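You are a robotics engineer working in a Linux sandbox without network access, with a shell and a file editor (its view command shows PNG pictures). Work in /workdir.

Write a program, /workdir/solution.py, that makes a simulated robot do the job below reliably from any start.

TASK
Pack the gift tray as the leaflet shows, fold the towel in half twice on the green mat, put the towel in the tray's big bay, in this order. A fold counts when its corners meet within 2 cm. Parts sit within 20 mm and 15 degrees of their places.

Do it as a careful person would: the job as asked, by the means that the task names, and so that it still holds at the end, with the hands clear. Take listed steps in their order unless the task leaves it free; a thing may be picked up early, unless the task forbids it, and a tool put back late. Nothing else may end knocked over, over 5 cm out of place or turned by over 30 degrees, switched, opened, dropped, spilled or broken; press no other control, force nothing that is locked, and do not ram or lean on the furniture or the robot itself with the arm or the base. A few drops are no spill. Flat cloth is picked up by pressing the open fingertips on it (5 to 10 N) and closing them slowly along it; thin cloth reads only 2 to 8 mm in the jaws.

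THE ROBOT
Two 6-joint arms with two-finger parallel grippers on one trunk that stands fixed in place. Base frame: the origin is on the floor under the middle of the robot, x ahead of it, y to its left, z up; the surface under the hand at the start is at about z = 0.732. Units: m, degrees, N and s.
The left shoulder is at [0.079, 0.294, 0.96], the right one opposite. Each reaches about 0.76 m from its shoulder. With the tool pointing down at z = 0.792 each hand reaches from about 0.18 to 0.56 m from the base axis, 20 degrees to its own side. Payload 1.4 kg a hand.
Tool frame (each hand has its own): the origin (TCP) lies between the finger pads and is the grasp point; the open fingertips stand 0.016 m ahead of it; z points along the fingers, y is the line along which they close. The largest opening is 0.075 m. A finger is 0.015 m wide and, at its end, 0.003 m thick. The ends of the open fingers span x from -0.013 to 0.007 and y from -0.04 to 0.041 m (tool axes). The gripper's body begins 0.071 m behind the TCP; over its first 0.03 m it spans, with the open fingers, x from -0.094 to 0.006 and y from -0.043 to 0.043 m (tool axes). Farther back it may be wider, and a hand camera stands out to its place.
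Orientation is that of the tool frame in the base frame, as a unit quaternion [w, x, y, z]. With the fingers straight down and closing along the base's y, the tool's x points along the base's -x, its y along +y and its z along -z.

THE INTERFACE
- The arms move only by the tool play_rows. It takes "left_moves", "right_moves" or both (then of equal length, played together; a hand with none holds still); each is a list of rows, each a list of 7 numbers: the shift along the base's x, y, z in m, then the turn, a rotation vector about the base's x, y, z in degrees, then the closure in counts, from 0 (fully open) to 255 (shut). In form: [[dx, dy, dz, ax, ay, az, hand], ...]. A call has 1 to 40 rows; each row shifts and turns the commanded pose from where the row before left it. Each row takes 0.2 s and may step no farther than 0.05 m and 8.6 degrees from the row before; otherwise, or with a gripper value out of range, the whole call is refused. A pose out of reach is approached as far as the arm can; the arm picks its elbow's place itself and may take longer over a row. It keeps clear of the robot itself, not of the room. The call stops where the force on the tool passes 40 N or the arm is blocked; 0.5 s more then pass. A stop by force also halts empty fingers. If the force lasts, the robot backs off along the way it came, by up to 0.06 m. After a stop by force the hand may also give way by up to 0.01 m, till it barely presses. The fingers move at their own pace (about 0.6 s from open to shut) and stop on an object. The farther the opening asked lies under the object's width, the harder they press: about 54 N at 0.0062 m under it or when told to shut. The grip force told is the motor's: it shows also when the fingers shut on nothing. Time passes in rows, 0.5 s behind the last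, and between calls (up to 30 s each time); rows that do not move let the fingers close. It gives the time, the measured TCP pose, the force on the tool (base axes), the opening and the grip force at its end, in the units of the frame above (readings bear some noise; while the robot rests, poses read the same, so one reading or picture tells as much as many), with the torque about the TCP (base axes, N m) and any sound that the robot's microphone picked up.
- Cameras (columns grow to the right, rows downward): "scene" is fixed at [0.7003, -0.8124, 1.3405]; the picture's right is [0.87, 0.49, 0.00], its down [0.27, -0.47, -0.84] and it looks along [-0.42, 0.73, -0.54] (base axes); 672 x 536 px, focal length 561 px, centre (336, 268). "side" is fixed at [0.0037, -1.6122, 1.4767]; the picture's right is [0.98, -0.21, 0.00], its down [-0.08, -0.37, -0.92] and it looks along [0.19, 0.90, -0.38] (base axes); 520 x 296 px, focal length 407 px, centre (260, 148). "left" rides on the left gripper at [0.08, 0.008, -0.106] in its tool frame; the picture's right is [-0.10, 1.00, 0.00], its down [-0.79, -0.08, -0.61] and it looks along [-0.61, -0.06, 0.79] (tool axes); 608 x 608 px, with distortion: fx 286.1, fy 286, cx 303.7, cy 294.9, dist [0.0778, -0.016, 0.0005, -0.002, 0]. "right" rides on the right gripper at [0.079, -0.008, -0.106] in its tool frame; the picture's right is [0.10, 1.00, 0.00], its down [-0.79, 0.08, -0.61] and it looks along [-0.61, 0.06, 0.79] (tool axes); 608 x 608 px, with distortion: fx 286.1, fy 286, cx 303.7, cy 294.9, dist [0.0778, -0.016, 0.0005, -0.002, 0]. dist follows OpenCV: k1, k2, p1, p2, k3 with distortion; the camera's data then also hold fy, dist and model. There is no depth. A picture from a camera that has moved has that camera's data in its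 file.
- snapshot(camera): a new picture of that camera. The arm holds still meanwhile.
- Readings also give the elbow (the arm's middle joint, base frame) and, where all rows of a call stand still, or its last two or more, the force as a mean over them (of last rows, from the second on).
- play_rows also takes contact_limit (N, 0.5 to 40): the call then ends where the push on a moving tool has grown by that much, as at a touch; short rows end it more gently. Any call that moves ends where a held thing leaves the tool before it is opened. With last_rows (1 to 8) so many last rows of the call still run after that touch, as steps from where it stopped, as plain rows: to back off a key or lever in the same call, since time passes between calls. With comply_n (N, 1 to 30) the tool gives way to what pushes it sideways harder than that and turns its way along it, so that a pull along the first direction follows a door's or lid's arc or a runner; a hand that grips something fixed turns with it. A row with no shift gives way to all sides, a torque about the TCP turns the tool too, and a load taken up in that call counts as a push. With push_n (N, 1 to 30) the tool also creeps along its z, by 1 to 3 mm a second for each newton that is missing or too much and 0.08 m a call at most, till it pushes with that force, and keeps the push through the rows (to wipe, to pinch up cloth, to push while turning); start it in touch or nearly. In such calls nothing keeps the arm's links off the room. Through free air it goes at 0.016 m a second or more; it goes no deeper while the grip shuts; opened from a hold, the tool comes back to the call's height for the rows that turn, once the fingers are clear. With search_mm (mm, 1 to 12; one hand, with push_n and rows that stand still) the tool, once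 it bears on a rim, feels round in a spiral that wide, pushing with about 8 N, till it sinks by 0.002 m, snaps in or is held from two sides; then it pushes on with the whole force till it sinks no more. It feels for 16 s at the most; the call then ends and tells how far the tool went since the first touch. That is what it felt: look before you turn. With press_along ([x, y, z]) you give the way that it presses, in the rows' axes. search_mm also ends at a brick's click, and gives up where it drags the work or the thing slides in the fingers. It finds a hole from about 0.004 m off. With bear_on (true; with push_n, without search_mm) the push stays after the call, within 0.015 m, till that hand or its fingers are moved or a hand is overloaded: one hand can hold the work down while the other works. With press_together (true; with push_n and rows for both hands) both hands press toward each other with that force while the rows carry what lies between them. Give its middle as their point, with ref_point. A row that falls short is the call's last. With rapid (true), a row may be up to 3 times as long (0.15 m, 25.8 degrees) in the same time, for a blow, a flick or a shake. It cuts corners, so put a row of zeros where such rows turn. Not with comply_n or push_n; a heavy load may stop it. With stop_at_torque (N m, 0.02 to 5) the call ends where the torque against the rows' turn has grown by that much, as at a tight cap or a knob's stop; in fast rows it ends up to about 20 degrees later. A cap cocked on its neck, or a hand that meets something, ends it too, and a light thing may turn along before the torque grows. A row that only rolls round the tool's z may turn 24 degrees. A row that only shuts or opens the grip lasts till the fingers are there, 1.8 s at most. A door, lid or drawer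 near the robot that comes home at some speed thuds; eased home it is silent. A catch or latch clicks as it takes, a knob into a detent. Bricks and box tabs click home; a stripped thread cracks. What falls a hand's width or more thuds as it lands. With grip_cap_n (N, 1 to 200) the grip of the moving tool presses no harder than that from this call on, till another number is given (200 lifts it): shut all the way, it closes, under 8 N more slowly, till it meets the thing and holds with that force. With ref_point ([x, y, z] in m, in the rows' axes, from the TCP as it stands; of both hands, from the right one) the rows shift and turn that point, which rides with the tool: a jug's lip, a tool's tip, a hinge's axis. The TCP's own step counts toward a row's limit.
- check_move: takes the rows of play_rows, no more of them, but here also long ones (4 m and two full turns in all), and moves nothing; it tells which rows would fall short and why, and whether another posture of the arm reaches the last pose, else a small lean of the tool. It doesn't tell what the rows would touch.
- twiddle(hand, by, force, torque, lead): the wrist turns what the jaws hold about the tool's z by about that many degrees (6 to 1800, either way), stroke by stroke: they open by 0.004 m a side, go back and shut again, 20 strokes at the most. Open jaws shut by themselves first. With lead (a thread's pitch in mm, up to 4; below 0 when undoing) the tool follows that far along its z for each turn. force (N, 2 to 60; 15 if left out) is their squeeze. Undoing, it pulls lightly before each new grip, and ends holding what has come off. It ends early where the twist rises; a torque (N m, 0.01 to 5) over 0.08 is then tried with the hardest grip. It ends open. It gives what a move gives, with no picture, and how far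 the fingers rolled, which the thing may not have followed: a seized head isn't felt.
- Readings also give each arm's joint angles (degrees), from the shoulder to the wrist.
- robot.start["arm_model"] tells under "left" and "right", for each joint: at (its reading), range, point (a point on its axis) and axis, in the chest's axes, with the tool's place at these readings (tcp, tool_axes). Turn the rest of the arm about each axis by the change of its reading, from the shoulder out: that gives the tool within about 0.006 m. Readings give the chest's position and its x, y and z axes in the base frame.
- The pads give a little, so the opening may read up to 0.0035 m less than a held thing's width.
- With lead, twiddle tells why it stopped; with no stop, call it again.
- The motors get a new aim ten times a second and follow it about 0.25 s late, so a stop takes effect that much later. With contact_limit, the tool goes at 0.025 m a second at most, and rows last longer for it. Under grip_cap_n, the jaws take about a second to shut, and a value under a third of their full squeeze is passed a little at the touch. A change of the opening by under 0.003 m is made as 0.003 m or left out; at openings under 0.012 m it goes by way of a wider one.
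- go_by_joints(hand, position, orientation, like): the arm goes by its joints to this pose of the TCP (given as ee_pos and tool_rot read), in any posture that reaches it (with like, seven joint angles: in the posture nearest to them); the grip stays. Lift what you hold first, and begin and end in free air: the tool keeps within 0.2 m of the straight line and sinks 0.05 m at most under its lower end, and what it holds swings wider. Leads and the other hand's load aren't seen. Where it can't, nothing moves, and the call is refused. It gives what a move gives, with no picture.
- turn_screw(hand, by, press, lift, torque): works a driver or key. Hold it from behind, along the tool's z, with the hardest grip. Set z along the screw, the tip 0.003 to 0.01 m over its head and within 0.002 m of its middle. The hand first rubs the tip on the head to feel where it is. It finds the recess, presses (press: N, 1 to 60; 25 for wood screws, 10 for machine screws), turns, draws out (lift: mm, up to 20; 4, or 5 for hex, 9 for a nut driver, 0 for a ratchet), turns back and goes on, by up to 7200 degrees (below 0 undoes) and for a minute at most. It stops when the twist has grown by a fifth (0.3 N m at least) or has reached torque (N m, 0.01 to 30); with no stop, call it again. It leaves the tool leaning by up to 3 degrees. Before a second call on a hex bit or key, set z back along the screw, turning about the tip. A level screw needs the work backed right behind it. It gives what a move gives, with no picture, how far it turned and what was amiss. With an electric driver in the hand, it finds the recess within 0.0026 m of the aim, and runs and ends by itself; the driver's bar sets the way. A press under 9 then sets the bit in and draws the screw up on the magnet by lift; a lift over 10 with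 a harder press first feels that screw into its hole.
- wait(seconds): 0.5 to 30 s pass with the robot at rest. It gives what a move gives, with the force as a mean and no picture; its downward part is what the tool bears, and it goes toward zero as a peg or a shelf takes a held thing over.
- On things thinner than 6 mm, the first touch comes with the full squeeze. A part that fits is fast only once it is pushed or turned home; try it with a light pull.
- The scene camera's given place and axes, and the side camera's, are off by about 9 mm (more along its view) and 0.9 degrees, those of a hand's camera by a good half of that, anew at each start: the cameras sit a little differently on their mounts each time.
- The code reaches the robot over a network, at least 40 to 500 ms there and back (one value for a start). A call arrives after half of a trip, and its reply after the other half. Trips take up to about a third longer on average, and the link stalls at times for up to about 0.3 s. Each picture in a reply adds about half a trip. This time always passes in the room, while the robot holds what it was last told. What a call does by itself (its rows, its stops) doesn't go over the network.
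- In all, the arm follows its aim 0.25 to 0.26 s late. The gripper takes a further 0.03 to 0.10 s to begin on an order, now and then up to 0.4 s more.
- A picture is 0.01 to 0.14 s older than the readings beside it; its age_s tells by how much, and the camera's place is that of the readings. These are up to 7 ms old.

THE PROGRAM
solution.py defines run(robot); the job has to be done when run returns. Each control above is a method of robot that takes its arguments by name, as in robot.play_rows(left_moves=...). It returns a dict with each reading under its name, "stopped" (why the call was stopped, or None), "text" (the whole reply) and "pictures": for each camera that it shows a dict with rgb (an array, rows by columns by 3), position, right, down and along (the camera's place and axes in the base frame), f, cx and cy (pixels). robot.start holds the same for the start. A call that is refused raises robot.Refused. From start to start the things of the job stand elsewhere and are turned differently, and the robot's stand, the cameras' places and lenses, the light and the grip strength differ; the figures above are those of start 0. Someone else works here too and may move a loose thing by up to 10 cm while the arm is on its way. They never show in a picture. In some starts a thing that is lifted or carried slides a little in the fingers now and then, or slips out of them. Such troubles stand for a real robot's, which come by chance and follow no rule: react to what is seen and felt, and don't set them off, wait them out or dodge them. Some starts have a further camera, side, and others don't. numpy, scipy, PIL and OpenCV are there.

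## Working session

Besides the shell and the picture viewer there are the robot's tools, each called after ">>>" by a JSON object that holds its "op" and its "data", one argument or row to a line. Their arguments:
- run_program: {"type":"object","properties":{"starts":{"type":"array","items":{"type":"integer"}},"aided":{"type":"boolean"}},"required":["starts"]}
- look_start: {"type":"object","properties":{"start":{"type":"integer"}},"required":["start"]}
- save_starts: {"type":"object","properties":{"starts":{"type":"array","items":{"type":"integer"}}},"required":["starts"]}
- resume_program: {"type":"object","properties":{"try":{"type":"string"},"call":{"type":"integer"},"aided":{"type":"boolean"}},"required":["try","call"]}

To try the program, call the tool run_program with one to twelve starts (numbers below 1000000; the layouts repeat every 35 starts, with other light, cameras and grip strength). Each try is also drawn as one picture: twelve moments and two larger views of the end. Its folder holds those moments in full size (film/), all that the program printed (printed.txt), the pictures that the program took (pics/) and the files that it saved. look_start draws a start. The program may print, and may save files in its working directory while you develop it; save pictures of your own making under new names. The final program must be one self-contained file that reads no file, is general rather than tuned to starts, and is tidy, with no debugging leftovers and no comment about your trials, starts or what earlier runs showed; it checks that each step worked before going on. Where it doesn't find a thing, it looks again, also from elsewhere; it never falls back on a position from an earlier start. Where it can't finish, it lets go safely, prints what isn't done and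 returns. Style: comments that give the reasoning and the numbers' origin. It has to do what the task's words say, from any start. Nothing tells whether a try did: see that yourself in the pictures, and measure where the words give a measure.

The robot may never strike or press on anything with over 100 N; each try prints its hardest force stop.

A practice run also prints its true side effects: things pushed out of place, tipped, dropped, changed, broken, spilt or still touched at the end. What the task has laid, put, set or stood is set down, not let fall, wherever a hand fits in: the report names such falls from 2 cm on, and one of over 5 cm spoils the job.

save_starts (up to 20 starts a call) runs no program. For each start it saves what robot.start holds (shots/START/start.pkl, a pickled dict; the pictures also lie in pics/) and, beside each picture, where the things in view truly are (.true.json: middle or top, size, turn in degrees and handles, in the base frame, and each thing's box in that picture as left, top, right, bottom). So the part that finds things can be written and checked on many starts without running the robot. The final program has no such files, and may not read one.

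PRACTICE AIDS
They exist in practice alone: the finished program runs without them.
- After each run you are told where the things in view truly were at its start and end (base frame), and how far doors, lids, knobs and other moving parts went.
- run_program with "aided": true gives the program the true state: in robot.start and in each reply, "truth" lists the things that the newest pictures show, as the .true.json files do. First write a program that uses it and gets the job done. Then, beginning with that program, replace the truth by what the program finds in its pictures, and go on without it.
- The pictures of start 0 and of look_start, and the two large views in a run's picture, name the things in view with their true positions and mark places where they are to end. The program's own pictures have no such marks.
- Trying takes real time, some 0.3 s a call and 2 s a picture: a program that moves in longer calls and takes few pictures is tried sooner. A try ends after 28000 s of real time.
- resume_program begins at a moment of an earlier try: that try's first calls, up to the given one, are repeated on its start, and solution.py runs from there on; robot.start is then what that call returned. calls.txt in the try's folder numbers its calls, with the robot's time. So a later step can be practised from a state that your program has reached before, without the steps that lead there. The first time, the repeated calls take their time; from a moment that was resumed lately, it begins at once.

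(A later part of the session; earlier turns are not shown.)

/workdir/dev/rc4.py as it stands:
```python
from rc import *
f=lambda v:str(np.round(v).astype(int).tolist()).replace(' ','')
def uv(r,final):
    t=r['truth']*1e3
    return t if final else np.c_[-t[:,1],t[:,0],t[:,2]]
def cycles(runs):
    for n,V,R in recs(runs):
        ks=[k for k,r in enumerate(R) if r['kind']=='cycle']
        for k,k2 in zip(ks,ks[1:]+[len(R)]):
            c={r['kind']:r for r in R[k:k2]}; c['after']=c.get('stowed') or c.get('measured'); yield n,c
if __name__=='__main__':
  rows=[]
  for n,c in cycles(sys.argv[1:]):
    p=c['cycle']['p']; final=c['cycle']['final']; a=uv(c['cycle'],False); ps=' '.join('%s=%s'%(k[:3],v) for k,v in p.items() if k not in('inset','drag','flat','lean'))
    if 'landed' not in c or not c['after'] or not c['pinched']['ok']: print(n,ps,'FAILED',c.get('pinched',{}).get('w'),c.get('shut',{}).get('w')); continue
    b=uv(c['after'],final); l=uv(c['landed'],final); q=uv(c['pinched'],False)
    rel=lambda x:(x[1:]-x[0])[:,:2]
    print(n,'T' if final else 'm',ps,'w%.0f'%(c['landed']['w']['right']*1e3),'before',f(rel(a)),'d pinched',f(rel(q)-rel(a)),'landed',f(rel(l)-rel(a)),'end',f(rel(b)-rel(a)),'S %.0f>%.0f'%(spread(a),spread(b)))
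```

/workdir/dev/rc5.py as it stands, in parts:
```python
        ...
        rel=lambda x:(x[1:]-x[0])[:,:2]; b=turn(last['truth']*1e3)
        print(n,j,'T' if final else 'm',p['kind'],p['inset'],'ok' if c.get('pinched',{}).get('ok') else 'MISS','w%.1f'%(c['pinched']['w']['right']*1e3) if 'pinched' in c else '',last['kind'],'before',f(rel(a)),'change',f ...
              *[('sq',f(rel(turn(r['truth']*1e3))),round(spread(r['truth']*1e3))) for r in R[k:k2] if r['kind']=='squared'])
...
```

>>> {"op": "run_program", "data": {
  "starts": [140,141,142,143,145,147,152,158,159,161],
  "aided": true
}}

```text
start 140: the program ran to its end; ended at 494 s after 244 calls; force stops 0; side effects: none; picture: runs/039_start140/film.png
truly, at the start (base frame, m): blue left-foot slide middle [0.274, 0.331, 0.761], turned 97.0 degrees; blue right-foot slide middle [0.293, 0.206, 0.761], turned -92.0 degrees; soap bar middle [0.548, 0.342, 0.743], turned 80.0 degrees; nail brush middle [0.415, 0.308, 0.743], turned -90.0 degrees; bubble bath middle [0.653, 0.123, 0.766], turned -3.0 degrees; towel middle [0.345, -0.064, 0.735], its own corners [[0.22, -0.267, 0.735], [0.482, -0.251, 0.736], [0.464, 0.131, 0.735], [0.202, 0.115, 0.735]], 100% lying open; green mat top [0.345, -0.065, 0.732], turned -90.0 degrees; tray's big bay top [0.345, -0.4, 0.735], turned -90.0 degrees; leaflet middle [0.66, -0.153, 0.863], turned -82.0 degrees; gift tray middle [0.345, -0.49, 0.748], turned -90.0 degrees
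truly, at the end (base frame, m): blue left-foot slide middle [0.274, 0.331, 0.761], turned 97.0 degrees; blue right-foot slide middle [0.293, 0.206, 0.761], turned -92.0 degrees; soap bar middle [0.548, 0.342, 0.743], turned 80.0 degrees; nail brush middle [0.415, 0.308, 0.743], turned -90.0 degrees; bubble bath middle [0.653, 0.123, 0.766], turned -3.0 degrees; towel middle [0.336, -0.404, 0.75], its own corners [[0.429, -0.428, 0.738], [0.436, -0.448, 0.741], [0.437, -0.448, 0.748], [0.425, -0.464, 0.75]], 26% lying open; green mat top [0.345, -0.065, 0.732], turned -90.0 degrees; tray's big bay top [0.345, -0.4, 0.735], turned -90.0 degrees; gift tray middle [0.345, -0.49, 0.748], turned -90.0 degrees; small grey right-foot slide middle [0.405, -0.767, 0.761], turned 93.0 degrees

start 141: the program ran to its end; ended at 455 s after 213 calls; force stops 0; side effects: none; picture: runs/039_start141/film.png
truly, at the start (base frame, m): blue left-foot slide middle [0.313, 0.315, 0.761], turned -104.0 degrees; blue right-foot slide middle [0.316, 0.193, 0.761], turned -96.0 degrees; soap bar middle [0.708, 0.071, 0.743], turned -62.0 degrees; nail brush middle [0.464, 0.221, 0.743], turned 149.0 degrees; bubble bath middle [0.557, 0.224, 0.766], turned -27.0 degrees; towel middle [0.395, -0.064, 0.735], its own corners [[0.27, -0.267, 0.735], [0.532, -0.251, 0.736], [0.514, 0.131, 0.735], [0.252, 0.115, 0.735]], 100% lying open; green mat top [0.395, -0.065, 0.732], turned -90.0 degrees; tray's big bay top [0.395, -0.4, 0.735], turned -90.0 degrees; gift tray middle [0.395, -0.49, 0.748], turned -90.0 degrees
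truly, at the end (base frame, m): blue left-foot slide middle [0.313, 0.315, 0.761], turned -104.0 degrees; blue right-foot slide middle [0.316, 0.193, 0.761], turned -96.0 degrees; soap bar middle [0.708, 0.071, 0.743], turned -62.0 degrees; nail brush middle [0.464, 0.221, 0.743], turned 149.0 degrees; bubble bath middle [0.557, 0.224, 0.766], turned -27.0 degrees; towel middle [0.388, -0.401, 0.752], its own corners [[0.426, -0.454, 0.746], [0.456, -0.467, 0.738], [0.476, -0.463, 0.738], [0.467, -0.467, 0.744]], 24% lying open; green mat top [0.395, -0.065, 0.732], turned -90.0 degrees; tray's big bay top [0.395, -0.4, 0.735], turned -90.0 degrees; gift tray middle [0.395, -0.49, 0.748], turned -90.0 degrees

start 142: the program ran to its end; ended at 457 s after 238 calls; force stops 0; side effects: none; picture: runs/039_start142/film.png
truly, at the start (base frame, m): blue left-foot slide middle [0.411, 0.398, 0.761], turned -91.0 degrees; blue right-foot slide middle [0.313, 0.289, 0.761], turned 97.0 degrees; soap bar middle [0.608, 0.268, 0.743], turned -153.0 degrees; nail brush middle [0.447, 0.243, 0.743], turned -88.0 degrees; bubble bath middle [0.596, 0.179, 0.766], turned -93.0 degrees; towel middle [0.395, -0.014, 0.735], its own corners [[0.27, -0.217, 0.735], [0.532, -0.201, 0.736], [0.514, 0.181, 0.735], [0.252, 0.165, 0.735]], 100% lying open; green mat top [0.395, -0.015, 0.732], turned -90.0 degrees; tray's big bay top [0.395, -0.35, 0.735], turned -90.0 degrees; gift tray middle [0.395, -0.44, 0.748], turned -90.0 degrees; leaflet middle [0.675, -0.299, 0.863], turned -91.0 degrees
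truly, at the end (base frame, m): blue left-foot slide middle [0.411, 0.398, 0.761], turned -91.0 degrees; blue right-foot slide middle [0.313, 0.289, 0.761], turned 97.0 degrees; soap bar middle [0.608, 0.268, 0.743], turned -153.0 degrees; nail brush middle [0.447, 0.243, 0.743], turned -88.0 degrees; bubble bath middle [0.596, 0.179, 0.766], turned -93.0 degrees; towel middle [0.404, -0.352, 0.751], its own corners [[0.46, -0.405, 0.738], [0.488, -0.412, 0.738], [0.49, -0.412, 0.743], [0.484, -0.417, 0.749]], 24% lying open; green mat top [0.395, -0.015, 0.732], turned -90.0 degrees; tray's big bay top [0.395, -0.35, 0.735], turned -90.0 degrees; gift tray middle [0.395, -0.44, 0.748], turned -90.0 degrees; small grey right-foot slide middle [0.455, -0.717, 0.761], turned 93.0 degrees; leaflet middle [0.675, -0.299, 0.863], turned -91.0 degrees

start 143: the program ran to its end; ended at 332 s after 158 calls; force stops 0; side effects: none; picture: runs/039_start143/film.png
truly, at the start (base frame, m): blue left-foot slide middle [0.287, 0.517, 0.761], turned 84.0 degrees; blue right-foot slide middle [0.262, 0.394, 0.761], turned -97.0 degrees; soap bar middle [0.451, 0.461, 0.743], turned -72.0 degrees; nail brush middle [0.482, 0.544, 0.743], turned 82.0 degrees; bubble bath middle [0.586, 0.332, 0.766], turned 44.0 degrees; towel middle [0.345, 0.136, 0.735], its own corners [[0.22, -0.067, 0.735], [0.482, -0.05, 0.736], [0.464, 0.331, 0.735], [0.202, 0.315, 0.735]], 100% lying open; green mat top [0.345, 0.135, 0.732], turned -90.0 degrees; tray's big bay top [0.345, -0.2, 0.735], turned -90.0 degrees; gift tray middle [0.345, -0.29, 0.748], turned -90.0 degrees; leaflet middle [0.669, 0.039, 0.863], turned -99.0 degrees
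truly, at the end (base frame, m): blue left-foot slide middle [0.287, 0.517, 0.761], turned 84.0 degrees; blue right-foot slide middle [0.262, 0.394, 0.761], turned -97.0 degrees; soap bar middle [0.451, 0.461, 0.743], turned -72.0 degrees; nail brush middle [0.482, 0.544, 0.743], turned 82.0 degrees; bubble bath middle [0.586, 0.332, 0.766], turned 44.0 degrees; towel middle [0.29, 0.053, 0.75], its own corners [[0.232, 0.016, 0.735], [0.229, -0.006, 0.735], [0.233, -0.015, 0.735], [0.235, -0.021, 0.744]], 22% lying open; green mat top [0.345, 0.135, 0.732], turned -90.0 degrees; tray's big bay top [0.345, -0.2, 0.735], turned -90.0 degrees; gift tray middle [0.345, -0.29, 0.748], turned -90.0 degrees; small grey right-foot slide middle [0.405, -0.567, 0.761], turned 93.0 degrees; leaflet middle [0.669, 0.039, 0.863], turned -99.0 degrees; yellow tie head middle [0.29, -0.701, 0.737], turned -101.0 degrees; small yellow left-foot slide middle [0.402, -0.756, 0.762], turned 90.0 degrees
<run_path>.Trouble: the towel does not lie on the mat as it should

start 145: the program ran to its end; ended at 544 s after 235 calls; force stops 0; side effects: none; picture: runs/039_start145/film.png
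truly, at the start (base frame, m): blue left-foot slide middle [0.434, 0.485, 0.761], turned 65.0 degrees; blue right-foot slide middle [0.355, 0.348, 0.761], turned -92.0 degrees; soap bar middle [0.64, 0.414, 0.743], turned 170.0 degrees; nail brush middle [0.671, 0.498, 0.743], turned 59.0 degrees; bubble bath middle [0.566, 0.337, 0.766], turned -60.0 degrees; towel middle [0.445, 0.086, 0.735], its own corners [[0.32, -0.117, 0.735], [0.582, -0.101, 0.736], [0.564, 0.281, 0.735], [0.302, 0.265, 0.735]], 100% lying open; green mat top [0.445, 0.085, 0.732], turned -90.0 degrees; tray's big bay top [0.445, -0.25, 0.735], turned -90.0 degrees
truly, at the end (base frame, m): blue left-foot slide middle [0.434, 0.485, 0.761], turned 65.0 degrees; blue right-foot slide middle [0.355, 0.348, 0.761], turned -92.0 degrees; soap bar middle [0.64, 0.414, 0.743], turned 170.0 degrees; nail brush middle [0.671, 0.498, 0.743], turned 59.0 degrees; bubble bath middle [0.566, 0.337, 0.766], turned -60.0 degrees; towel middle [0.456, -0.266, 0.755], its own corners [[0.386, -0.235, 0.738], [0.493, -0.319, 0.746], [0.503, -0.307, 0.738], [0.568, -0.315, 0.738]], 24% lying open; green mat top [0.445, 0.085, 0.732], turned -90.0 degrees; tray's big bay top [0.445, -0.25, 0.735], turned -90.0 degrees; gift tray middle [0.445, -0.34, 0.748], turned -90.0 degrees; small grey right-foot slide middle [0.505, -0.617, 0.761], turned 93.0 degrees; yellow tie head middle [0.389, -0.751, 0.737], turned -101.0 degrees

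start 147: the program ran to its end; ended at 408 s after 195 calls; force stops 0; side effects: none; picture: runs/039_start147/film.png
truly, at the start (base frame, m): blue left-foot slide middle [0.39, 0.355, 0.761], turned 88.0 degrees; blue right-foot slide middle [0.369, 0.239, 0.761], turned -93.0 degrees; soap bar middle [0.673, 0.227, 0.743], turned 135.0 degrees; nail brush middle [0.395, 0.442, 0.743], turned 90.0 degrees; bubble bath middle [0.683, 0.145, 0.766], turned 74.0 degrees; towel middle [0.445, -0.014, 0.735], its own corners [[0.32, -0.217, 0.735], [0.582, -0.201, 0.736], [0.564, 0.181, 0.735], [0.302, 0.165, 0.735]], 100% lying open; green mat top [0.445, -0.015, 0.732], turned -90.0 degrees; tray's big bay top [0.445, -0.35, 0.735], turned -90.0 degrees
truly, at the end (base frame, m): blue left-foot slide middle [0.39, 0.355, 0.761], turned 88.0 degrees; blue right-foot slide middle [0.369, 0.239, 0.761], turned -93.0 degrees; soap bar middle [0.673, 0.227, 0.743], turned 135.0 degrees; nail brush middle [0.395, 0.442, 0.743], turned 90.0 degrees; bubble bath middle [0.683, 0.145, 0.766], turned 74.0 degrees; towel middle [0.39, -0.124, 0.754], its own corners [[0.341, -0.157, 0.735], [0.339, -0.171, 0.734], [0.335, -0.198, 0.735], [0.333, -0.189, 0.743]], 21% lying open; green mat top [0.445, -0.015, 0.732], turned -90.0 degrees; tray's big bay top [0.445, -0.35, 0.735], turned -90.0 degrees; gift tray middle [0.445, -0.44, 0.748], turned -90.0 degrees; leaflet middle [0.794, -0.147, 0.863], turned -86.0 degrees
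<run_path>.Trouble: the towel does not lie on the mat as it should

start 152: the program ran to its end; ended at 364 s after 170 calls; force stops 0; side effects: none; picture: runs/039_start152/film.png
truly, at the start (base frame, m): blue left-foot slide middle [0.348, 0.516, 0.761], turned 93.0 degrees; blue right-foot slide middle [0.324, 0.412, 0.761], turned -93.0 degrees; soap bar middle [0.616, 0.398, 0.743], turned 55.0 degrees; nail brush middle [0.633, 0.548, 0.743], turned -110.0 degrees; bubble bath middle [0.354, 0.597, 0.766], turned 131.0 degrees; towel middle [0.395, 0.136, 0.735], its own corners [[0.27, -0.067, 0.735], [0.532, -0.051, 0.736], [0.514, 0.331, 0.735], [0.252, 0.315, 0.735]], 100% lying open; green mat top [0.395, 0.135, 0.732], turned -90.0 degrees; tray's big bay top [0.395, -0.2, 0.735], turned -90.0 degrees; gift tray middle [0.395, -0.29, 0.748], turned -90.0 degrees
truly, at the end (base frame, m): blue left-foot slide middle [0.348, 0.516, 0.761], turned 93.0 degrees; blue right-foot slide middle [0.324, 0.412, 0.761], turned -93.0 degrees; soap bar middle [0.616, 0.398, 0.743], turned 55.0 degrees; nail brush middle [0.633, 0.548, 0.743], turned -110.0 degrees; bubble bath middle [0.354, 0.597, 0.766], turned 131.0 degrees; towel middle [0.341, 0.046, 0.752], its own corners [[0.273, 0.024, 0.735], [0.282, 0.016, 0.735], [0.303, -0.044, 0.735], [0.295, -0.048, 0.741]], 22% lying open; green mat top [0.395, 0.135, 0.732], turned -90.0 degrees; tray's big bay top [0.395, -0.2, 0.735], turned -90.0 degrees; gift tray middle [0.395, -0.29, 0.748], turned -90.0 degrees; small grey right-foot slide middle [0.455, -0.567, 0.761], turned 93.0 degrees; yellow tie head middle [0.339, -0.701, 0.737], turned -101.0 degrees; leaflet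 middle [0.727, 0.056, 0.863], turned -89.0 degrees; small yellow left-foot slide middle [0.452, -0.756, 0.762], turned 90.0 degrees
<run_path>.Trouble: the towel does not lie on the mat as it should

start 158: the program ran to its end; ended at 375 s after 188 calls; force stops 0; side effects: none; picture: runs/039_start158/film.png
truly, at the start (base frame, m): blue left-foot slide middle [0.394, 0.346, 0.761], turned 86.0 degrees; blue right-foot slide middle [0.356, 0.216, 0.761], turned -96.0 degrees; soap bar middle [0.546, 0.339, 0.743], turned -1.0 degrees; nail brush middle [0.614, 0.243, 0.743], turned -143.0 degrees; bubble bath middle [0.521, 0.237, 0.766], turned -169.0 degrees; towel middle [0.445, -0.064, 0.735], its own corners [[0.32, -0.267, 0.735], [0.582, -0.251, 0.736], [0.564, 0.131, 0.735], [0.302, 0.115, 0.735]], 100% lying open; green mat top [0.445, -0.065, 0.732], turned -90.0 degrees; tray's big bay top [0.445, -0.4, 0.735], turned -90.0 degrees
truly, at the end (base frame, m): blue left-foot slide middle [0.394, 0.346, 0.761], turned 86.0 degrees; blue right-foot slide middle [0.356, 0.216, 0.761], turned -96.0 degrees; soap bar middle [0.546, 0.339, 0.743], turned -1.0 degrees; nail brush middle [0.614, 0.243, 0.743], turned -143.0 degrees; bubble bath middle [0.521, 0.237, 0.766], turned -169.0 degrees; towel middle [0.39, -0.141, 0.753], its own corners [[0.327, -0.183, 0.737], [0.329, -0.199, 0.734], [0.343, -0.233, 0.736], [0.344, -0.225, 0.748]], 23% lying open; green mat top [0.445, -0.065, 0.732], turned -90.0 degrees; tray's big bay top [0.445, -0.4, 0.735], turned -90.0 degrees; gift tray middle [0.445, -0.49, 0.748], turned -90.0 degrees; leaflet middle [0.765, -0.185, 0.863], turned -89.0 degrees
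<run_path>.Trouble: the towel does not lie on the mat as it should

start 159: the program ran to its end; ended at 497 s after 218 calls; force stops 0; side effects: none; picture: runs/039_start159/film.png
truly, at the start (base frame, m): blue left-foot slide middle [0.429, 0.401, 0.761], turned 87.0 degrees; blue right-foot slide middle [0.43, 0.294, 0.761], turned -91.0 degrees; soap bar middle [0.607, 0.363, 0.743], turned -97.0 degrees; nail brush middle [0.734, 0.46, 0.743], turned 3.0 degrees; bubble bath middle [0.485, 0.495, 0.766], turned 53.0 degrees; towel middle [0.495, 0.036, 0.735], its own corners [[0.37, -0.167, 0.735], [0.632, -0.151, 0.736], [0.614, 0.231, 0.735], [0.352, 0.215, 0.735]], 100% lying open; green mat top [0.495, 0.035, 0.732], turned -90.0 degrees; tray's big bay top [0.495, -0.3, 0.735], turned -90.0 degrees
truly, at the end (base frame, m): blue left-foot slide middle [0.429, 0.401, 0.761], turned 87.0 degrees; blue right-foot slide middle [0.43, 0.294, 0.761], turned -91.0 degrees; soap bar middle [0.607, 0.363, 0.743], turned -97.0 degrees; nail brush middle [0.734, 0.46, 0.743], turned 3.0 degrees; bubble bath middle [0.485, 0.495, 0.766], turned 53.0 degrees; towel middle [0.519, -0.293, 0.753], its own corners [[0.535, -0.367, 0.738], [0.556, -0.328, 0.741], [0.592, -0.345, 0.738], [0.603, -0.357, 0.738]], 25% lying open; green mat top [0.495, 0.035, 0.732], turned -90.0 degrees; tray's big bay top [0.495, -0.3, 0.735], turned -90.0 degrees; gift tray middle [0.495, -0.39, 0.748], turned -90.0 degrees; small grey right-foot slide middle [0.555, -0.667, 0.761], turned 93.0 degrees

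start 161: the program ran to its end; ended at 332 s after 138 calls; force stops 0; side effects: none; picture: runs/039_start161/film.png
truly, at the start (base frame, m): blue left-foot slide middle [0.415, 0.349, 0.761], turned 88.0 degrees; blue right-foot slide middle [0.435, 0.25, 0.761], turned -92.0 degrees; soap bar middle [0.756, 0.206, 0.743], turned -59.0 degrees; nail brush middle [0.648, 0.307, 0.743], turned 73.0 degrees; bubble bath middle [0.357, 0.434, 0.766], turned 175.0 degrees; towel middle [0.495, -0.014, 0.735], its own corners [[0.37, -0.217, 0.735], [0.632, -0.201, 0.736], [0.614, 0.181, 0.735], [0.352, 0.165, 0.735]], 100% lying open; green mat top [0.495, -0.015, 0.732], turned -90.0 degrees; tray's big bay top [0.495, -0.35, 0.735], turned -90.0 degrees; gift tray middle [0.495, -0.44, 0.748], turned -90.0 degrees
truly, at the end (base frame, m): blue left-foot slide middle [0.415, 0.349, 0.761], turned 88.0 degrees; blue right-foot slide middle [0.435, 0.25, 0.761], turned -92.0 degrees; soap bar middle [0.756, 0.206, 0.743], turned -59.0 degrees; nail brush middle [0.648, 0.307, 0.743], turned 73.0 degrees; bubble bath middle [0.357, 0.434, 0.766], turned 175.0 degrees; towel middle [0.448, -0.091, 0.75], its own corners [[0.383, -0.131, 0.735], [0.388, -0.144, 0.735], [0.392, -0.162, 0.735], [0.4, -0.168, 0.751]], 22% lying open; green mat top [0.495, -0.015, 0.732], turned -90.0 degrees; tray's big bay top [0.495, -0.35, 0.735], turned -90.0 degrees; gift tray middle [0.495, -0.44, 0.748], turned -90.0 degrees; leaflet middle [0.78, -0.224, 0.863], turned -89.0 degrees
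<run_path>.Trouble: the towel does not lie on the mat as it should
```

```bash
cd /workdir/dev; sed -i "s/p\['kind'\],p\['inset'\],/p['kind'],p['inset'],p['opening'],p.get('pinned'),/" rc5.py; sed -i "s/'change',f(rel(b)-rel(a))/'pin',f(rel(c['pinched']['truth']*1e3)-rel(a)),'land',f(rel(turn(c['landed']['truth']*1e3))-rel(a)) if 'landed' in c else '','change',f(rel(b)-rel(a))/" rc5.py;  python3 rc5.py 039 161:0 143:0 143:1 142:0 142:1; python3 rc.py 2 039
```

```text
039_140 0 m B 0.095 0.06 0 ok w12.4 measured before [[-9,-5],[-5,-5],[-5,5]] pin [[5,2],[6,-1],[1,0]] land [[-5,-2],[-10,-3],[-19,4]] change [[-7,-4],[-12,-4],[-22,-1]] S 11>27
039_140 1 m A 0.035 0.06 1 ok w14.4 measured before [[-16,-9],[-17,-9],[-27,4]] pin [[-2,3],[1,-5],[3,-15]] land [[-3,1],[0,-1],[3,-5]] change [[-2,-1],[-1,-2],[-4,-1]] S 27>31
039_140 2 m A 0.035 0.06 1 ok w14.8 measured before [[-18,-10],[-18,-11],[-31,3]] pin [[0,6],[-2,-3],[2,-10]] land [[-2,3],[0,1],[6,-6]] change [[0,0],[-1,0],[-2,-1]] S 31>33
039_140 3 T A 0.035 0.074 1 ok w16.4 stowed before [[-18,-10],[-19,-11],[-33,2]] pin [[-1,3],[-1,-3],[3,-13]] land [[-1,6],[2,5],[8,-4]] change [[-2,3],[-1,3],[-3,2]] S 33>36
039_141 0 m A 0.055 0.06 1 ok w11.1 measured before [[1,-4],[3,-11],[6,-4]] pin [[1,-2],[3,-8],[3,-11]] land [[3,-8],[4,-10],[5,-11]] change [[3,-2],[5,-7],[-1,-5]] S 11>20
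039_141 1 m A 0.055 0.06 0 ok w12.6 measured before [[4,-6],[8,-18],[5,-9]] pin [[-2,-5],[-2,-5],[1,-13]] land [[-2,-1],[-1,-1],[2,-5]] change [[-1,0],[0,0],[1,0]] S 20>20
039_141 2 m B 0.095 0.06 0 ok w14.3 measured before [[3,-6],[8,-18],[6,-9]] pin [[-1,1],[-5,0],[-8,5]] land [[-14,-2],[-16,-4],[-20,2]] change [[-14,-6],[-14,-10],[-19,-8]] S 20>29
039_141 3 T A 0.035 0.074 1 ok w17.0 stowed before [[-11,-12],[-6,-28],[-13,-17]] pin [[-1,2],[0,2],[4,-7]] land [[-1,2],[-5,-1],[4,-7]] change [[-2,-18],[-3,-22],[0,-24]] S 29>51
039_142 0 m A 0.035 0.074 0 ok w13.0 measured before [[-3,-3],[-3,-5],[2,3]] pin [[4,-5],[9,-9],[11,-13]] land [[3,-6],[6,-7],[9,-8]] change [[1,-4],[1,-6],[-3,-8]] S 9>11
039_142 1 m A 0.035 0.074 1 ok w16.0 measured before [[-2,-7],[-2,-11],[-1,-5]] pin [[2,-2],[4,-3],[7,-5]] land [[7,-17],[8,-19],[13,-17]] change [[12,-38],[12,-38],[11,-42]] S 11>50
039_142 2 m B 0.095 0.074 0 ok w12.8 measured before [[10,-45],[10,-49],[10,-47]] pin [[-2,14],[-3,14],[-7,19]] land [[-3,20],[-2,19],[-4,23]] change [[3,19],[4,18],[1,23]] S 50>34
039_142 3 T A 0.055 0.06 1 ok w16.7 stowed before [[13,-26],[14,-31],[11,-24]] pin [[0,13],[2,14],[5,1]] land [[-10,12],[-10,16],[-13,14]] change [[-20,-2],[-21,1],[-23,0]] S 34>31
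039_143 0 m A 0.055 0.074 1 ok w14.3 left before [[-10,-3],[-8,-3],[-8,3]] pin [[2,-3],[4,-4],[4,-10]] land [[9,-15],[13,-19],[14,-25]] change [[9,-15],[13,-19],[14,-25]] S 10>23
039_145 0 m B 0.095 0.06 0 ok w12.5 measured before [[-5,-2],[-1,-6],[-5,2]] pin [[0,1],[-1,0],[-3,4]] land [[-3,-2],[-3,-4],[-9,2]] change [[-3,-5],[-3,-7],[-11,-5]] S 9>16
039_145 1 m A 0.055 0.06 0 ok w10.3 measured before [[-8,-7],[-4,-13],[-16,-3]] pin [[-1,5],[2,7],[7,3]] land [[-102,-24],[-99,-37],[-86,-73]] change [[-104,-26],[-99,-40],[-97,-89]] S 16>146
039_145 2 m A 0.035 0.074 0 ok w12.9 measured before [[-112,-33],[-103,-53],[-113,-92]] pin [[0,20],[5,31],[6,35]] land [[3,-38],[9,-29],[11,-24]] change [[2,-35],[5,-37],[3,-39]] S 146>171
039_145 3 T A 0.055 0.074 0 ok w17.9 stowed before [[-110,-68],[-98,-90],[-110,-131]] pin [[0,-1],[2,19],[18,16]] land [[18,-19],[19,-2],[44,-12]] change [[26,-39],[26,-27],[30,-51]] S 171>199
039_147 0 m B 0.095 0.074 0 ok w13.1 measured before [[-6,-2],[-2,-13],[7,2]] pin [[1,1],[0,-2],[-4,-6]] land [[-3,0],[-1,-4],[-8,-6]] change [[-4,-5],[-1,-9],[-8,-12]] S 17>22
039_147 1 m A 0.035 0.074 0 ok w17.8 measured before [[-10,-7],[-3,-22],[-1,-10]] pin [[4,-6],[3,-2],[6,-10]] land [[2,-5],[2,-3],[5,-7]] change [[0,-13],[-5,-12],[-5,-14]] S 22>35
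039_147 2 m A 0.035 0.06 0 ok w17.8 left before [[-10,-20],[-8,-34],[-6,-24]] pin [[5,-8],[6,-6],[1,-12]] land [[7,4],[9,-4],[4,-8]] change [[7,4],[9,-4],[4,-8]] S 35>38
039_152 0 m A 0.035 0.074 1 ok w12.3 measured before [[-5,-6],[-4,-6],[-3,0]] pin [[2,0],[5,0],[10,-1]] land [[6,-10],[19,-41],[27,-43]] change [[11,-22],[32,-73],[25,-76]] S 8>84
039_152 1 m A 0.035 0.074 1 ok w18.6 left before [[6,-28],[28,-79],[22,-76]] pin [[2,14],[-3,41],[5,37]] land [[2,19],[-7,36],[1,32]] change [[2,19],[-7,36],[1,32]] S 84>50
039_158 0 m A 0.035 0.06 0 ok w13.0 measured before [[-4,0],[3,-11],[14,5]] pin [[3,-9],[6,-12],[6,-17]] land [[2,-5],[4,-7],[5,-12]] change [[3,-10],[2,-12],[3,-19]] S 19>24
039_158 1 m B 0.095 0.06 0 ok w13.0 measured before [[-1,-10],[5,-23],[17,-14]] pin [[-2,1],[-1,-5],[-2,-5]] land [[-9,-1],[-8,-10],[-10,-12]] change [[-8,-14],[-3,-23],[-10,-23]] S 24>46
039_158 2 m A 0.055 0.074 1 ok w21.2 left before [[-9,-24],[2,-46],[7,-37]] pin [[8,4],[12,9],[10,4]] land [[8,-2],[10,6],[10,3]] change [[8,-2],[10,6],[10,3]] S 46>42
039_159 0 m B 0.095 0.06 0 ok w9.3 measured before [[-2,0],[5,-5],[2,5]] pin [[1,3],[-1,3],[-12,17]] land [[22,26],[2,11],[6,18]] change [[23,26],[7,8],[1,2]] S 10>33
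039_159 1 m A 0.035 0.074 0 ok w12.2 measured before [[21,26],[12,3],[3,7]] pin [[-1,-9],[-4,-6],[-5,-11]] land [[3,-16],[0,-14],[0,-19]] change [[5,-28],[4,-37],[-2,-34]] S 33>38
039_159 2 m A 0.055 0.06 0 ok w17.3 measured before [[26,-2],[16,-34],[1,-27]] pin [[4,3],[4,9],[3,3]] land [[8,-2],[0,15],[5,1]] change [[7,-18],[0,-5],[-2,-18]] S 38>45
039_159 3 T A 0.035 0.074 0 ok w17.0 stowed before [[33,-20],[16,-39],[-1,-45]] pin [[-1,12],[-2,14],[3,8]] land [[-2,11],[-6,7],[-2,3]] change [[6,-1],[6,-18],[11,-23]] S 45>69
039_161 0 m A 0.055 0.074 1 ok w16.1 left before [[2,-2],[6,-7],[10,4]] pin [[4,-8],[4,-10],[10,-24]] land [[2,-4],[3,-6],[10,-20]] change [[2,-4],[3,-6],[10,-20]] S 12>26
039_140 {} tries 1 tilt -4 ltilt 0 lbank -36 bite 36 cy -16 w 6.4 slide 3 slide2 -10 slide3 4 land 31 z 17 flap3 22 flap2 32 f1y -8 y1 -5 y2 -5 y3 5 dx2 -1 dx3 3 x1 -9 x2 -5 x3 -5 z3 22 S 11
039_141 {} tries 1 tilt 8 ltilt 8 lbank -36 bite 36 cy -17 w 6.1 slide 4 slide2 -5 slide3 4 land 23 z 19 flap3 23 flap2 30 f1y -10 y1 -4 y2 -11 y3 -4 dx2 -0 dx3 3 x1 1 x2 3 x3 6 z3 21 S 11
039_142 {} tries 1 tilt 8 ltilt 8 lbank -20 bite 37 cy -16 w 6.1 slide 4 slide2 -6 slide3 1 land 27 z 16 flap3 23 flap2 31 f1y -10 y1 -3 y2 -5 y3 3 dx2 0 dx3 2 x1 -3 x2 -3 x3 2 z3 25 S 9
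039_143 {} tries 1 tilt -4 ltilt 0 lbank 15 bite 35 cy -17 w 8.0 slide 3 slide2 -1 slide3 0 land 27 z 12 flap3 24 flap2 30 f1y -6 y1 -3 y2 -3 y3 3 dx2 2 dx3 2 x1 -10 x2 -8 x3 -8 z3 26 S 10
039_145 {} tries 1 tilt 9 ltilt 12 lbank 6 bite 36 cy -13 w 6.8 slide 5 slide2 0 slide3 -1 land 27 z 14 flap3 26 flap2 34 f1y -4 y1 -2 y2 -6 y3 2 dx2 2 dx3 1 x1 -5 x2 -1 x3 -5 z3 25 S 9
039_147 {} tries 1 tilt 8 ltilt 8 lbank -20 bite 37 cy -14 w 6.6 slide 3 slide2 -3 slide3 1 land 22 z 16 flap3 19 flap2 34 f1y -10 y1 -2 y2 -13 y3 2 dx2 1 dx3 1 x1 -6 x2 -2 x3 7 z3 27 S 17
039_152 {} tries 1 tilt 4 ltilt 8 lbank 15 bite 38 cy -13 w 6.5 slide 4 slide2 -2 slide3 1 land 25 z 13 flap3 24 flap2 30 f1y -11 y1 -6 y2 -6 y3 0 dx2 1 dx3 0 x1 -5 x2 -4 x3 -3 z3 26 S 8
039_158 {} tries 1 tilt 8 ltilt 8 lbank -31 bite 38 cy -18 w 6.8 slide 1 slide2 -3 slide3 5 land 27 z 17 flap3 17 flap2 33 f1y -15 y1 0 y2 -11 y3 5 dx2 2 dx3 -3 x1 -4 x2 3 x3 14 z3 25 S 19
039_159 {} tries 1 tilt 8 ltilt 8 lbank -15 bite 36 cy -16 w 7.0 slide 1 slide2 -3 slide3 0 land 28 z 15 flap3 23 flap2 33 f1y -7 y1 0 y2 -5 y3 5 dx2 4 dx3 2 x1 -2 x2 5 x3 2 z3 24 S 10
039_161 {} tries 1 tilt 8 ltilt 12 lbank -25 bite 36 cy -16 w 8.1 slide 2 slide2 -6 slide3 1 land 26 z 17 flap3 21 flap2 32 f1y -7 y1 -2 y2 -7 y3 4 dx2 4 dx3 3 x1 2 x2 6 x3 10 z3 24 S 12
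  N 10 tilt 5.2±4.8(-0.2) ltilt 7.3±3.9(-0.0) lbank -14.6±18.8(0.6) bite 36.6±1.0(-0.4) cy -15.7±1.5(0.6) w 6.8±0.7(-0.1) slide 3.0±1.3(0.7) slide2 -3.9±2.8(0.3) slide3 1.6±1.9(-0.6) land 26.4±2.2(0.1) z 15.7±2.0(-0.5) flap3 22.3±2.4(1.0) flap2 32.0±1.5(-0.4) f1y -8.8±2.9(0.7) y1 -2.7±1.8(-0.4) y2 -7.2±3.1(0.6) y3 2.5±2.7(-0.4) dx2 1.5±1.6(-0.1) dx3 1.4±1.7(0.5) x1 -4.1±3.6(-0.1) x2 -0.6±4.4(-0.4) x3 2.0±6.9(-0.8) z3 24.5±1.7(-0.1) S 11.8±3.5(-0.9)
```

View /workdir/pics/m.png

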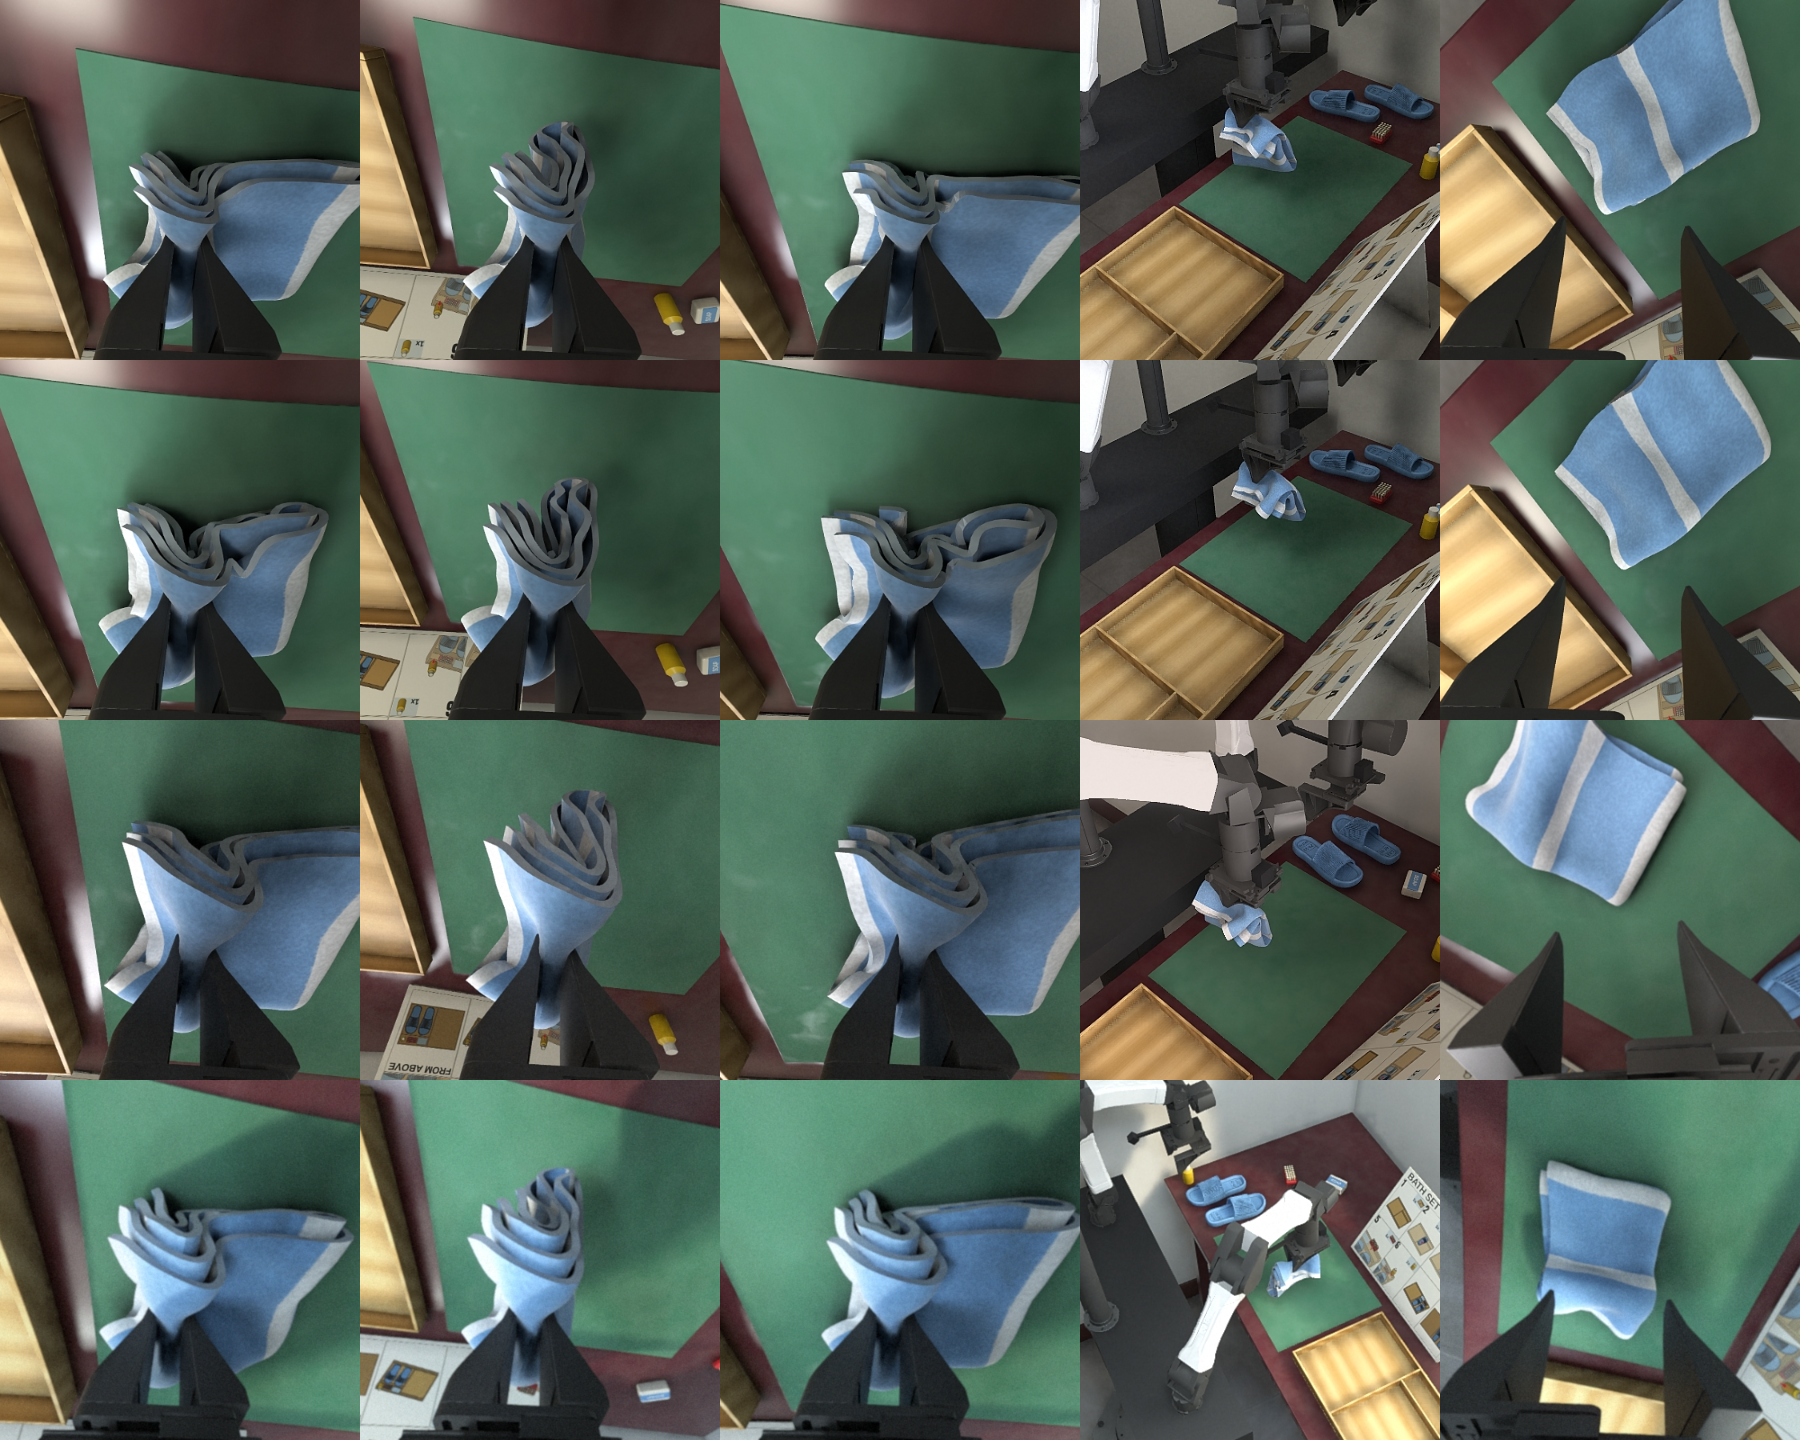

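```bash
cd /workdir/dev; python3 rc.py 3 034; python3 rc.py 3 035; grep -h VARIANT ../runs/035*/out.txt; grep -n "^BITES" -A3 ../runs/035*/solution.py | head -4;  grep -n "^BITES" -A3 ../runs/034*/solution.py | head -4; cat v1.py v2.py; grep -h "^FS\|^F2" ../runs/032*/out.txt
```

```text
035_35 o 55 tries 1 stop 1 bite 56 cy 20 w 10.2 flap 50 du1 4 du2 1 du3 -5 dv1 0 dv2 -5 dv3 -12 u1 10 u2 6 u3 -7 v1 4 v2 -3 v3 -12 z3 27 S0 9 S 23
035_38 o 75 tries 1 stop 1 bite 65 cy 29 w 10.8 flap 46 du1 2 du2 -71 du3 -102 dv1 1 dv2 13 dv3 13 u1 8 u2 -74 u3 -101 v1 6 v2 18 v3 15 z3 45 S0 9 S 109
035_45 o 61 tries 1 stop 1 bite 62 cy 17 w 11.2 flap 47 du1 3 du2 3 du3 -4 dv1 1 dv2 -2 dv3 -12 u1 9 u2 7 u3 -8 v1 11 v2 11 v3 -3 z3 21 S0 14 S 22
035_50 o 56 tries 1 stop 0 bite 57 cy 20 w 11.2 flap 56 du1 8 du2 6 du3 0 dv1 7 dv2 7 dv3 -2 u1 7 u2 7 u3 -11 v1 12 v2 8 v3 5 z3 25 S0 13 S 19
035_51 o 59 tries 1 stop 1 bite 53 cy 16 w 10.1 flap 56 du1 -3 du2 -1 du3 -112 dv1 0 dv2 3 dv3 23 u1 3 u2 10 u3 -111 v1 -5 v2 6 v3 32 z3 28 S0 15 S 124
035_58 o 75 tries 1 stop 1 bite 71 cy 28 w 11.4 flap 60 du1 2 du2 3 du3 -6 dv1 4 dv2 4 dv3 -3 u1 14 u2 -11 u3 -16 v1 21 v2 6 v3 -3 z3 22 S0 30 S 38
035_60 o 60 tries 1 stop 0 bite 50 cy 22 w 10.5 flap 39 du1 6 du2 11 du3 2 dv1 3 dv2 6 dv3 -3 u1 6 u2 20 u3 -3 v1 5 v2 15 v3 1 z3 22 S0 15 S 27
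035_64 o 75 tries 1 stop 1 bite 69 cy 27 w 10.1 flap 52 du1 8 du2 9 du3 4 dv1 8 dv2 10 dv3 5 u1 13 u2 0 u3 -6 v1 18 v2 8 v3 4 z3 23 S0 19 S 24
035_67 o 57 tries 1 stop 0 bite 56 cy 23 w 9.2 flap 47 du1 13 du2 11 du3 9 dv1 5 dv2 3 dv3 -4 u1 12 u2 16 u3 3 v1 2 v2 6 v3 4 z3 28 S0 12 S 17
  N 9 o 63.6±8.2(-0.2) stop 0.7±0.5(-0.7) bite 59.7±6.9(-0.1) cy 22.5±4.3(0.2) w 10.5±0.7(-0.4) flap 50.3±6.0(-0.3) du1 4.8±4.3(1.0) du2 -3.1±24.3(0.4) du3 -23.8±44.8(0.7) dv1 3.2±2.8(0.7) dv2 4.3±5.2(0.1) dv3 0.6±10.8(-0.5) u1 9.1±3.3(0.5) u2 -2.1±26.8(0.3) u3 -28.9±41.6(0.7) v1 8.2±7.7(0.2) v2 8.3±5.7(-0.1) v3 4.8±11.8(-0.4) z3 26.8±6.9(-0.2) S0 15.0±6.0(-0.1) S 44.9±38.9(-0.7)
VARIANT {'o1': 0.028}
VARIANT {'o1': 0.028}
VARIANT {'o1': 0.028}
VARIANT {'o1': 0.032}
VARIANT {'o1': 0.038}
VARIANT {'o1': 0.038}
VARIANT {'o1': 0.032}
VARIANT {'o1': 0.028}
VARIANT {'o1': 0.028}
VARIANT {'o1': 0.038}
../runs/035_start35/solution.py:2127:BITES = {1: Bite(0.030, 0.032, 0.0015, 0.007), 2: Bite(0.040, 0.046, 0.0052, 0.024), 4: Bite(0.050, 0.074, 0.0098, 0.060)}
../runs/035_start35/solution.py-2128-# The towel's edges, by the way they face in its own axes. Two of them add up to a corner.
../runs/035_start35/solution.py-2129-FAR, NEAR, LEFT, RIGHT = np.array([(1, 0), (-1, 0), (0, 1), (0, -1)])
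../runs/035_start35/solution.py-2130-CORNERS = list(itertools.product((-1, 1), repeat=2))
../runs/034_start31/solution.py:2127:BITES = {1: Bite(0.030, 0.032, 0.0015, 0.007), 2: Bite(0.040, 0.046, 0.0052, 0.024), 4: Bite(0.050, 0.074, 0.0098, 0.060)}
../runs/034_start31/solution.py-2128-# The towel's edges, by the way they face in its own axes. Two of them add up to a corner.
../runs/034_start31/solution.py-2129-FAR, NEAR, LEFT, RIGHT = np.array([(1, 0), (-1, 0), (0, 1), (0, -1)])
../runs/034_start31/solution.py-2130-CORNERS = list(itertools.product((-1, 1), repeat=2))
def choose():
    VAR['o1']=R.choice((.028,.032,.038)); BITES[1]=Bite(.03,VAR['o1'],.0015,VAR['o1']-.016); BITES[2]=BITES[2]._replace(flap=.028)
def choose():
    VAR['d']=DESCENT[2]=R.choice((.9,2.5,2.5))
F2 [[-8, -4], [-9, -12], [-8, -2]] 15
FS [[4, -8], [10, -11], [-5, -19]] 20
F2 [[0, 1], [8, -15], [8, -3]] 18
FS [[0, -2], [12, 7], [-5, -2]] 19
F2 [[-8, -8], [-5, -6], [0, -7]] 11
FS [[12, -3], [10, 0], [3, -4]] 12
F2 [[2, -2], [9, -25], [10, -20]] 27
FS [[10, 3], [34, 8], [27, 7]] 35
F2 [[1, -5], [3, -6], [6, -2]] 7
FS [[10, 6], [5, 3], [-2, 1]] 13
F2 [[2, -5], [1, -2], [7, -4]] 8
FS [[12, 5], [11, 6], [5, 2]] 13
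F2 [[1, -4], [7, -7], [24, 4]] 24
FS [[9, 3], [8, 12], [2, 26]] 26
F2 [[5, -3], [5, -1], [6, 1]] 6
FS [[9, 10], [5, 11], [-2, 3]] 13
F2 [[2, -6], [-9, -4], [3, 0]] 13
FS [[10, 4], [8, -9], [5, -1]] 13Traceback (most recent call last):
  File "/workdir/dev/rc.py", line 63, in <module>
    rows=f(runs); [print(fmt(r)) for r in rows]; stats(rows,key)
                                                 ~~~~~^^^^^^^^^^
  File "/workdir/dev/rc.py", line 20, in stats
    K=[k for k,v in rows[0].items() if not isinstance(v,str)]; A=np.array([[r[k] for k in K] for r in rows],float)
                    ~~~~^^^
IndexError: list index out of range
```

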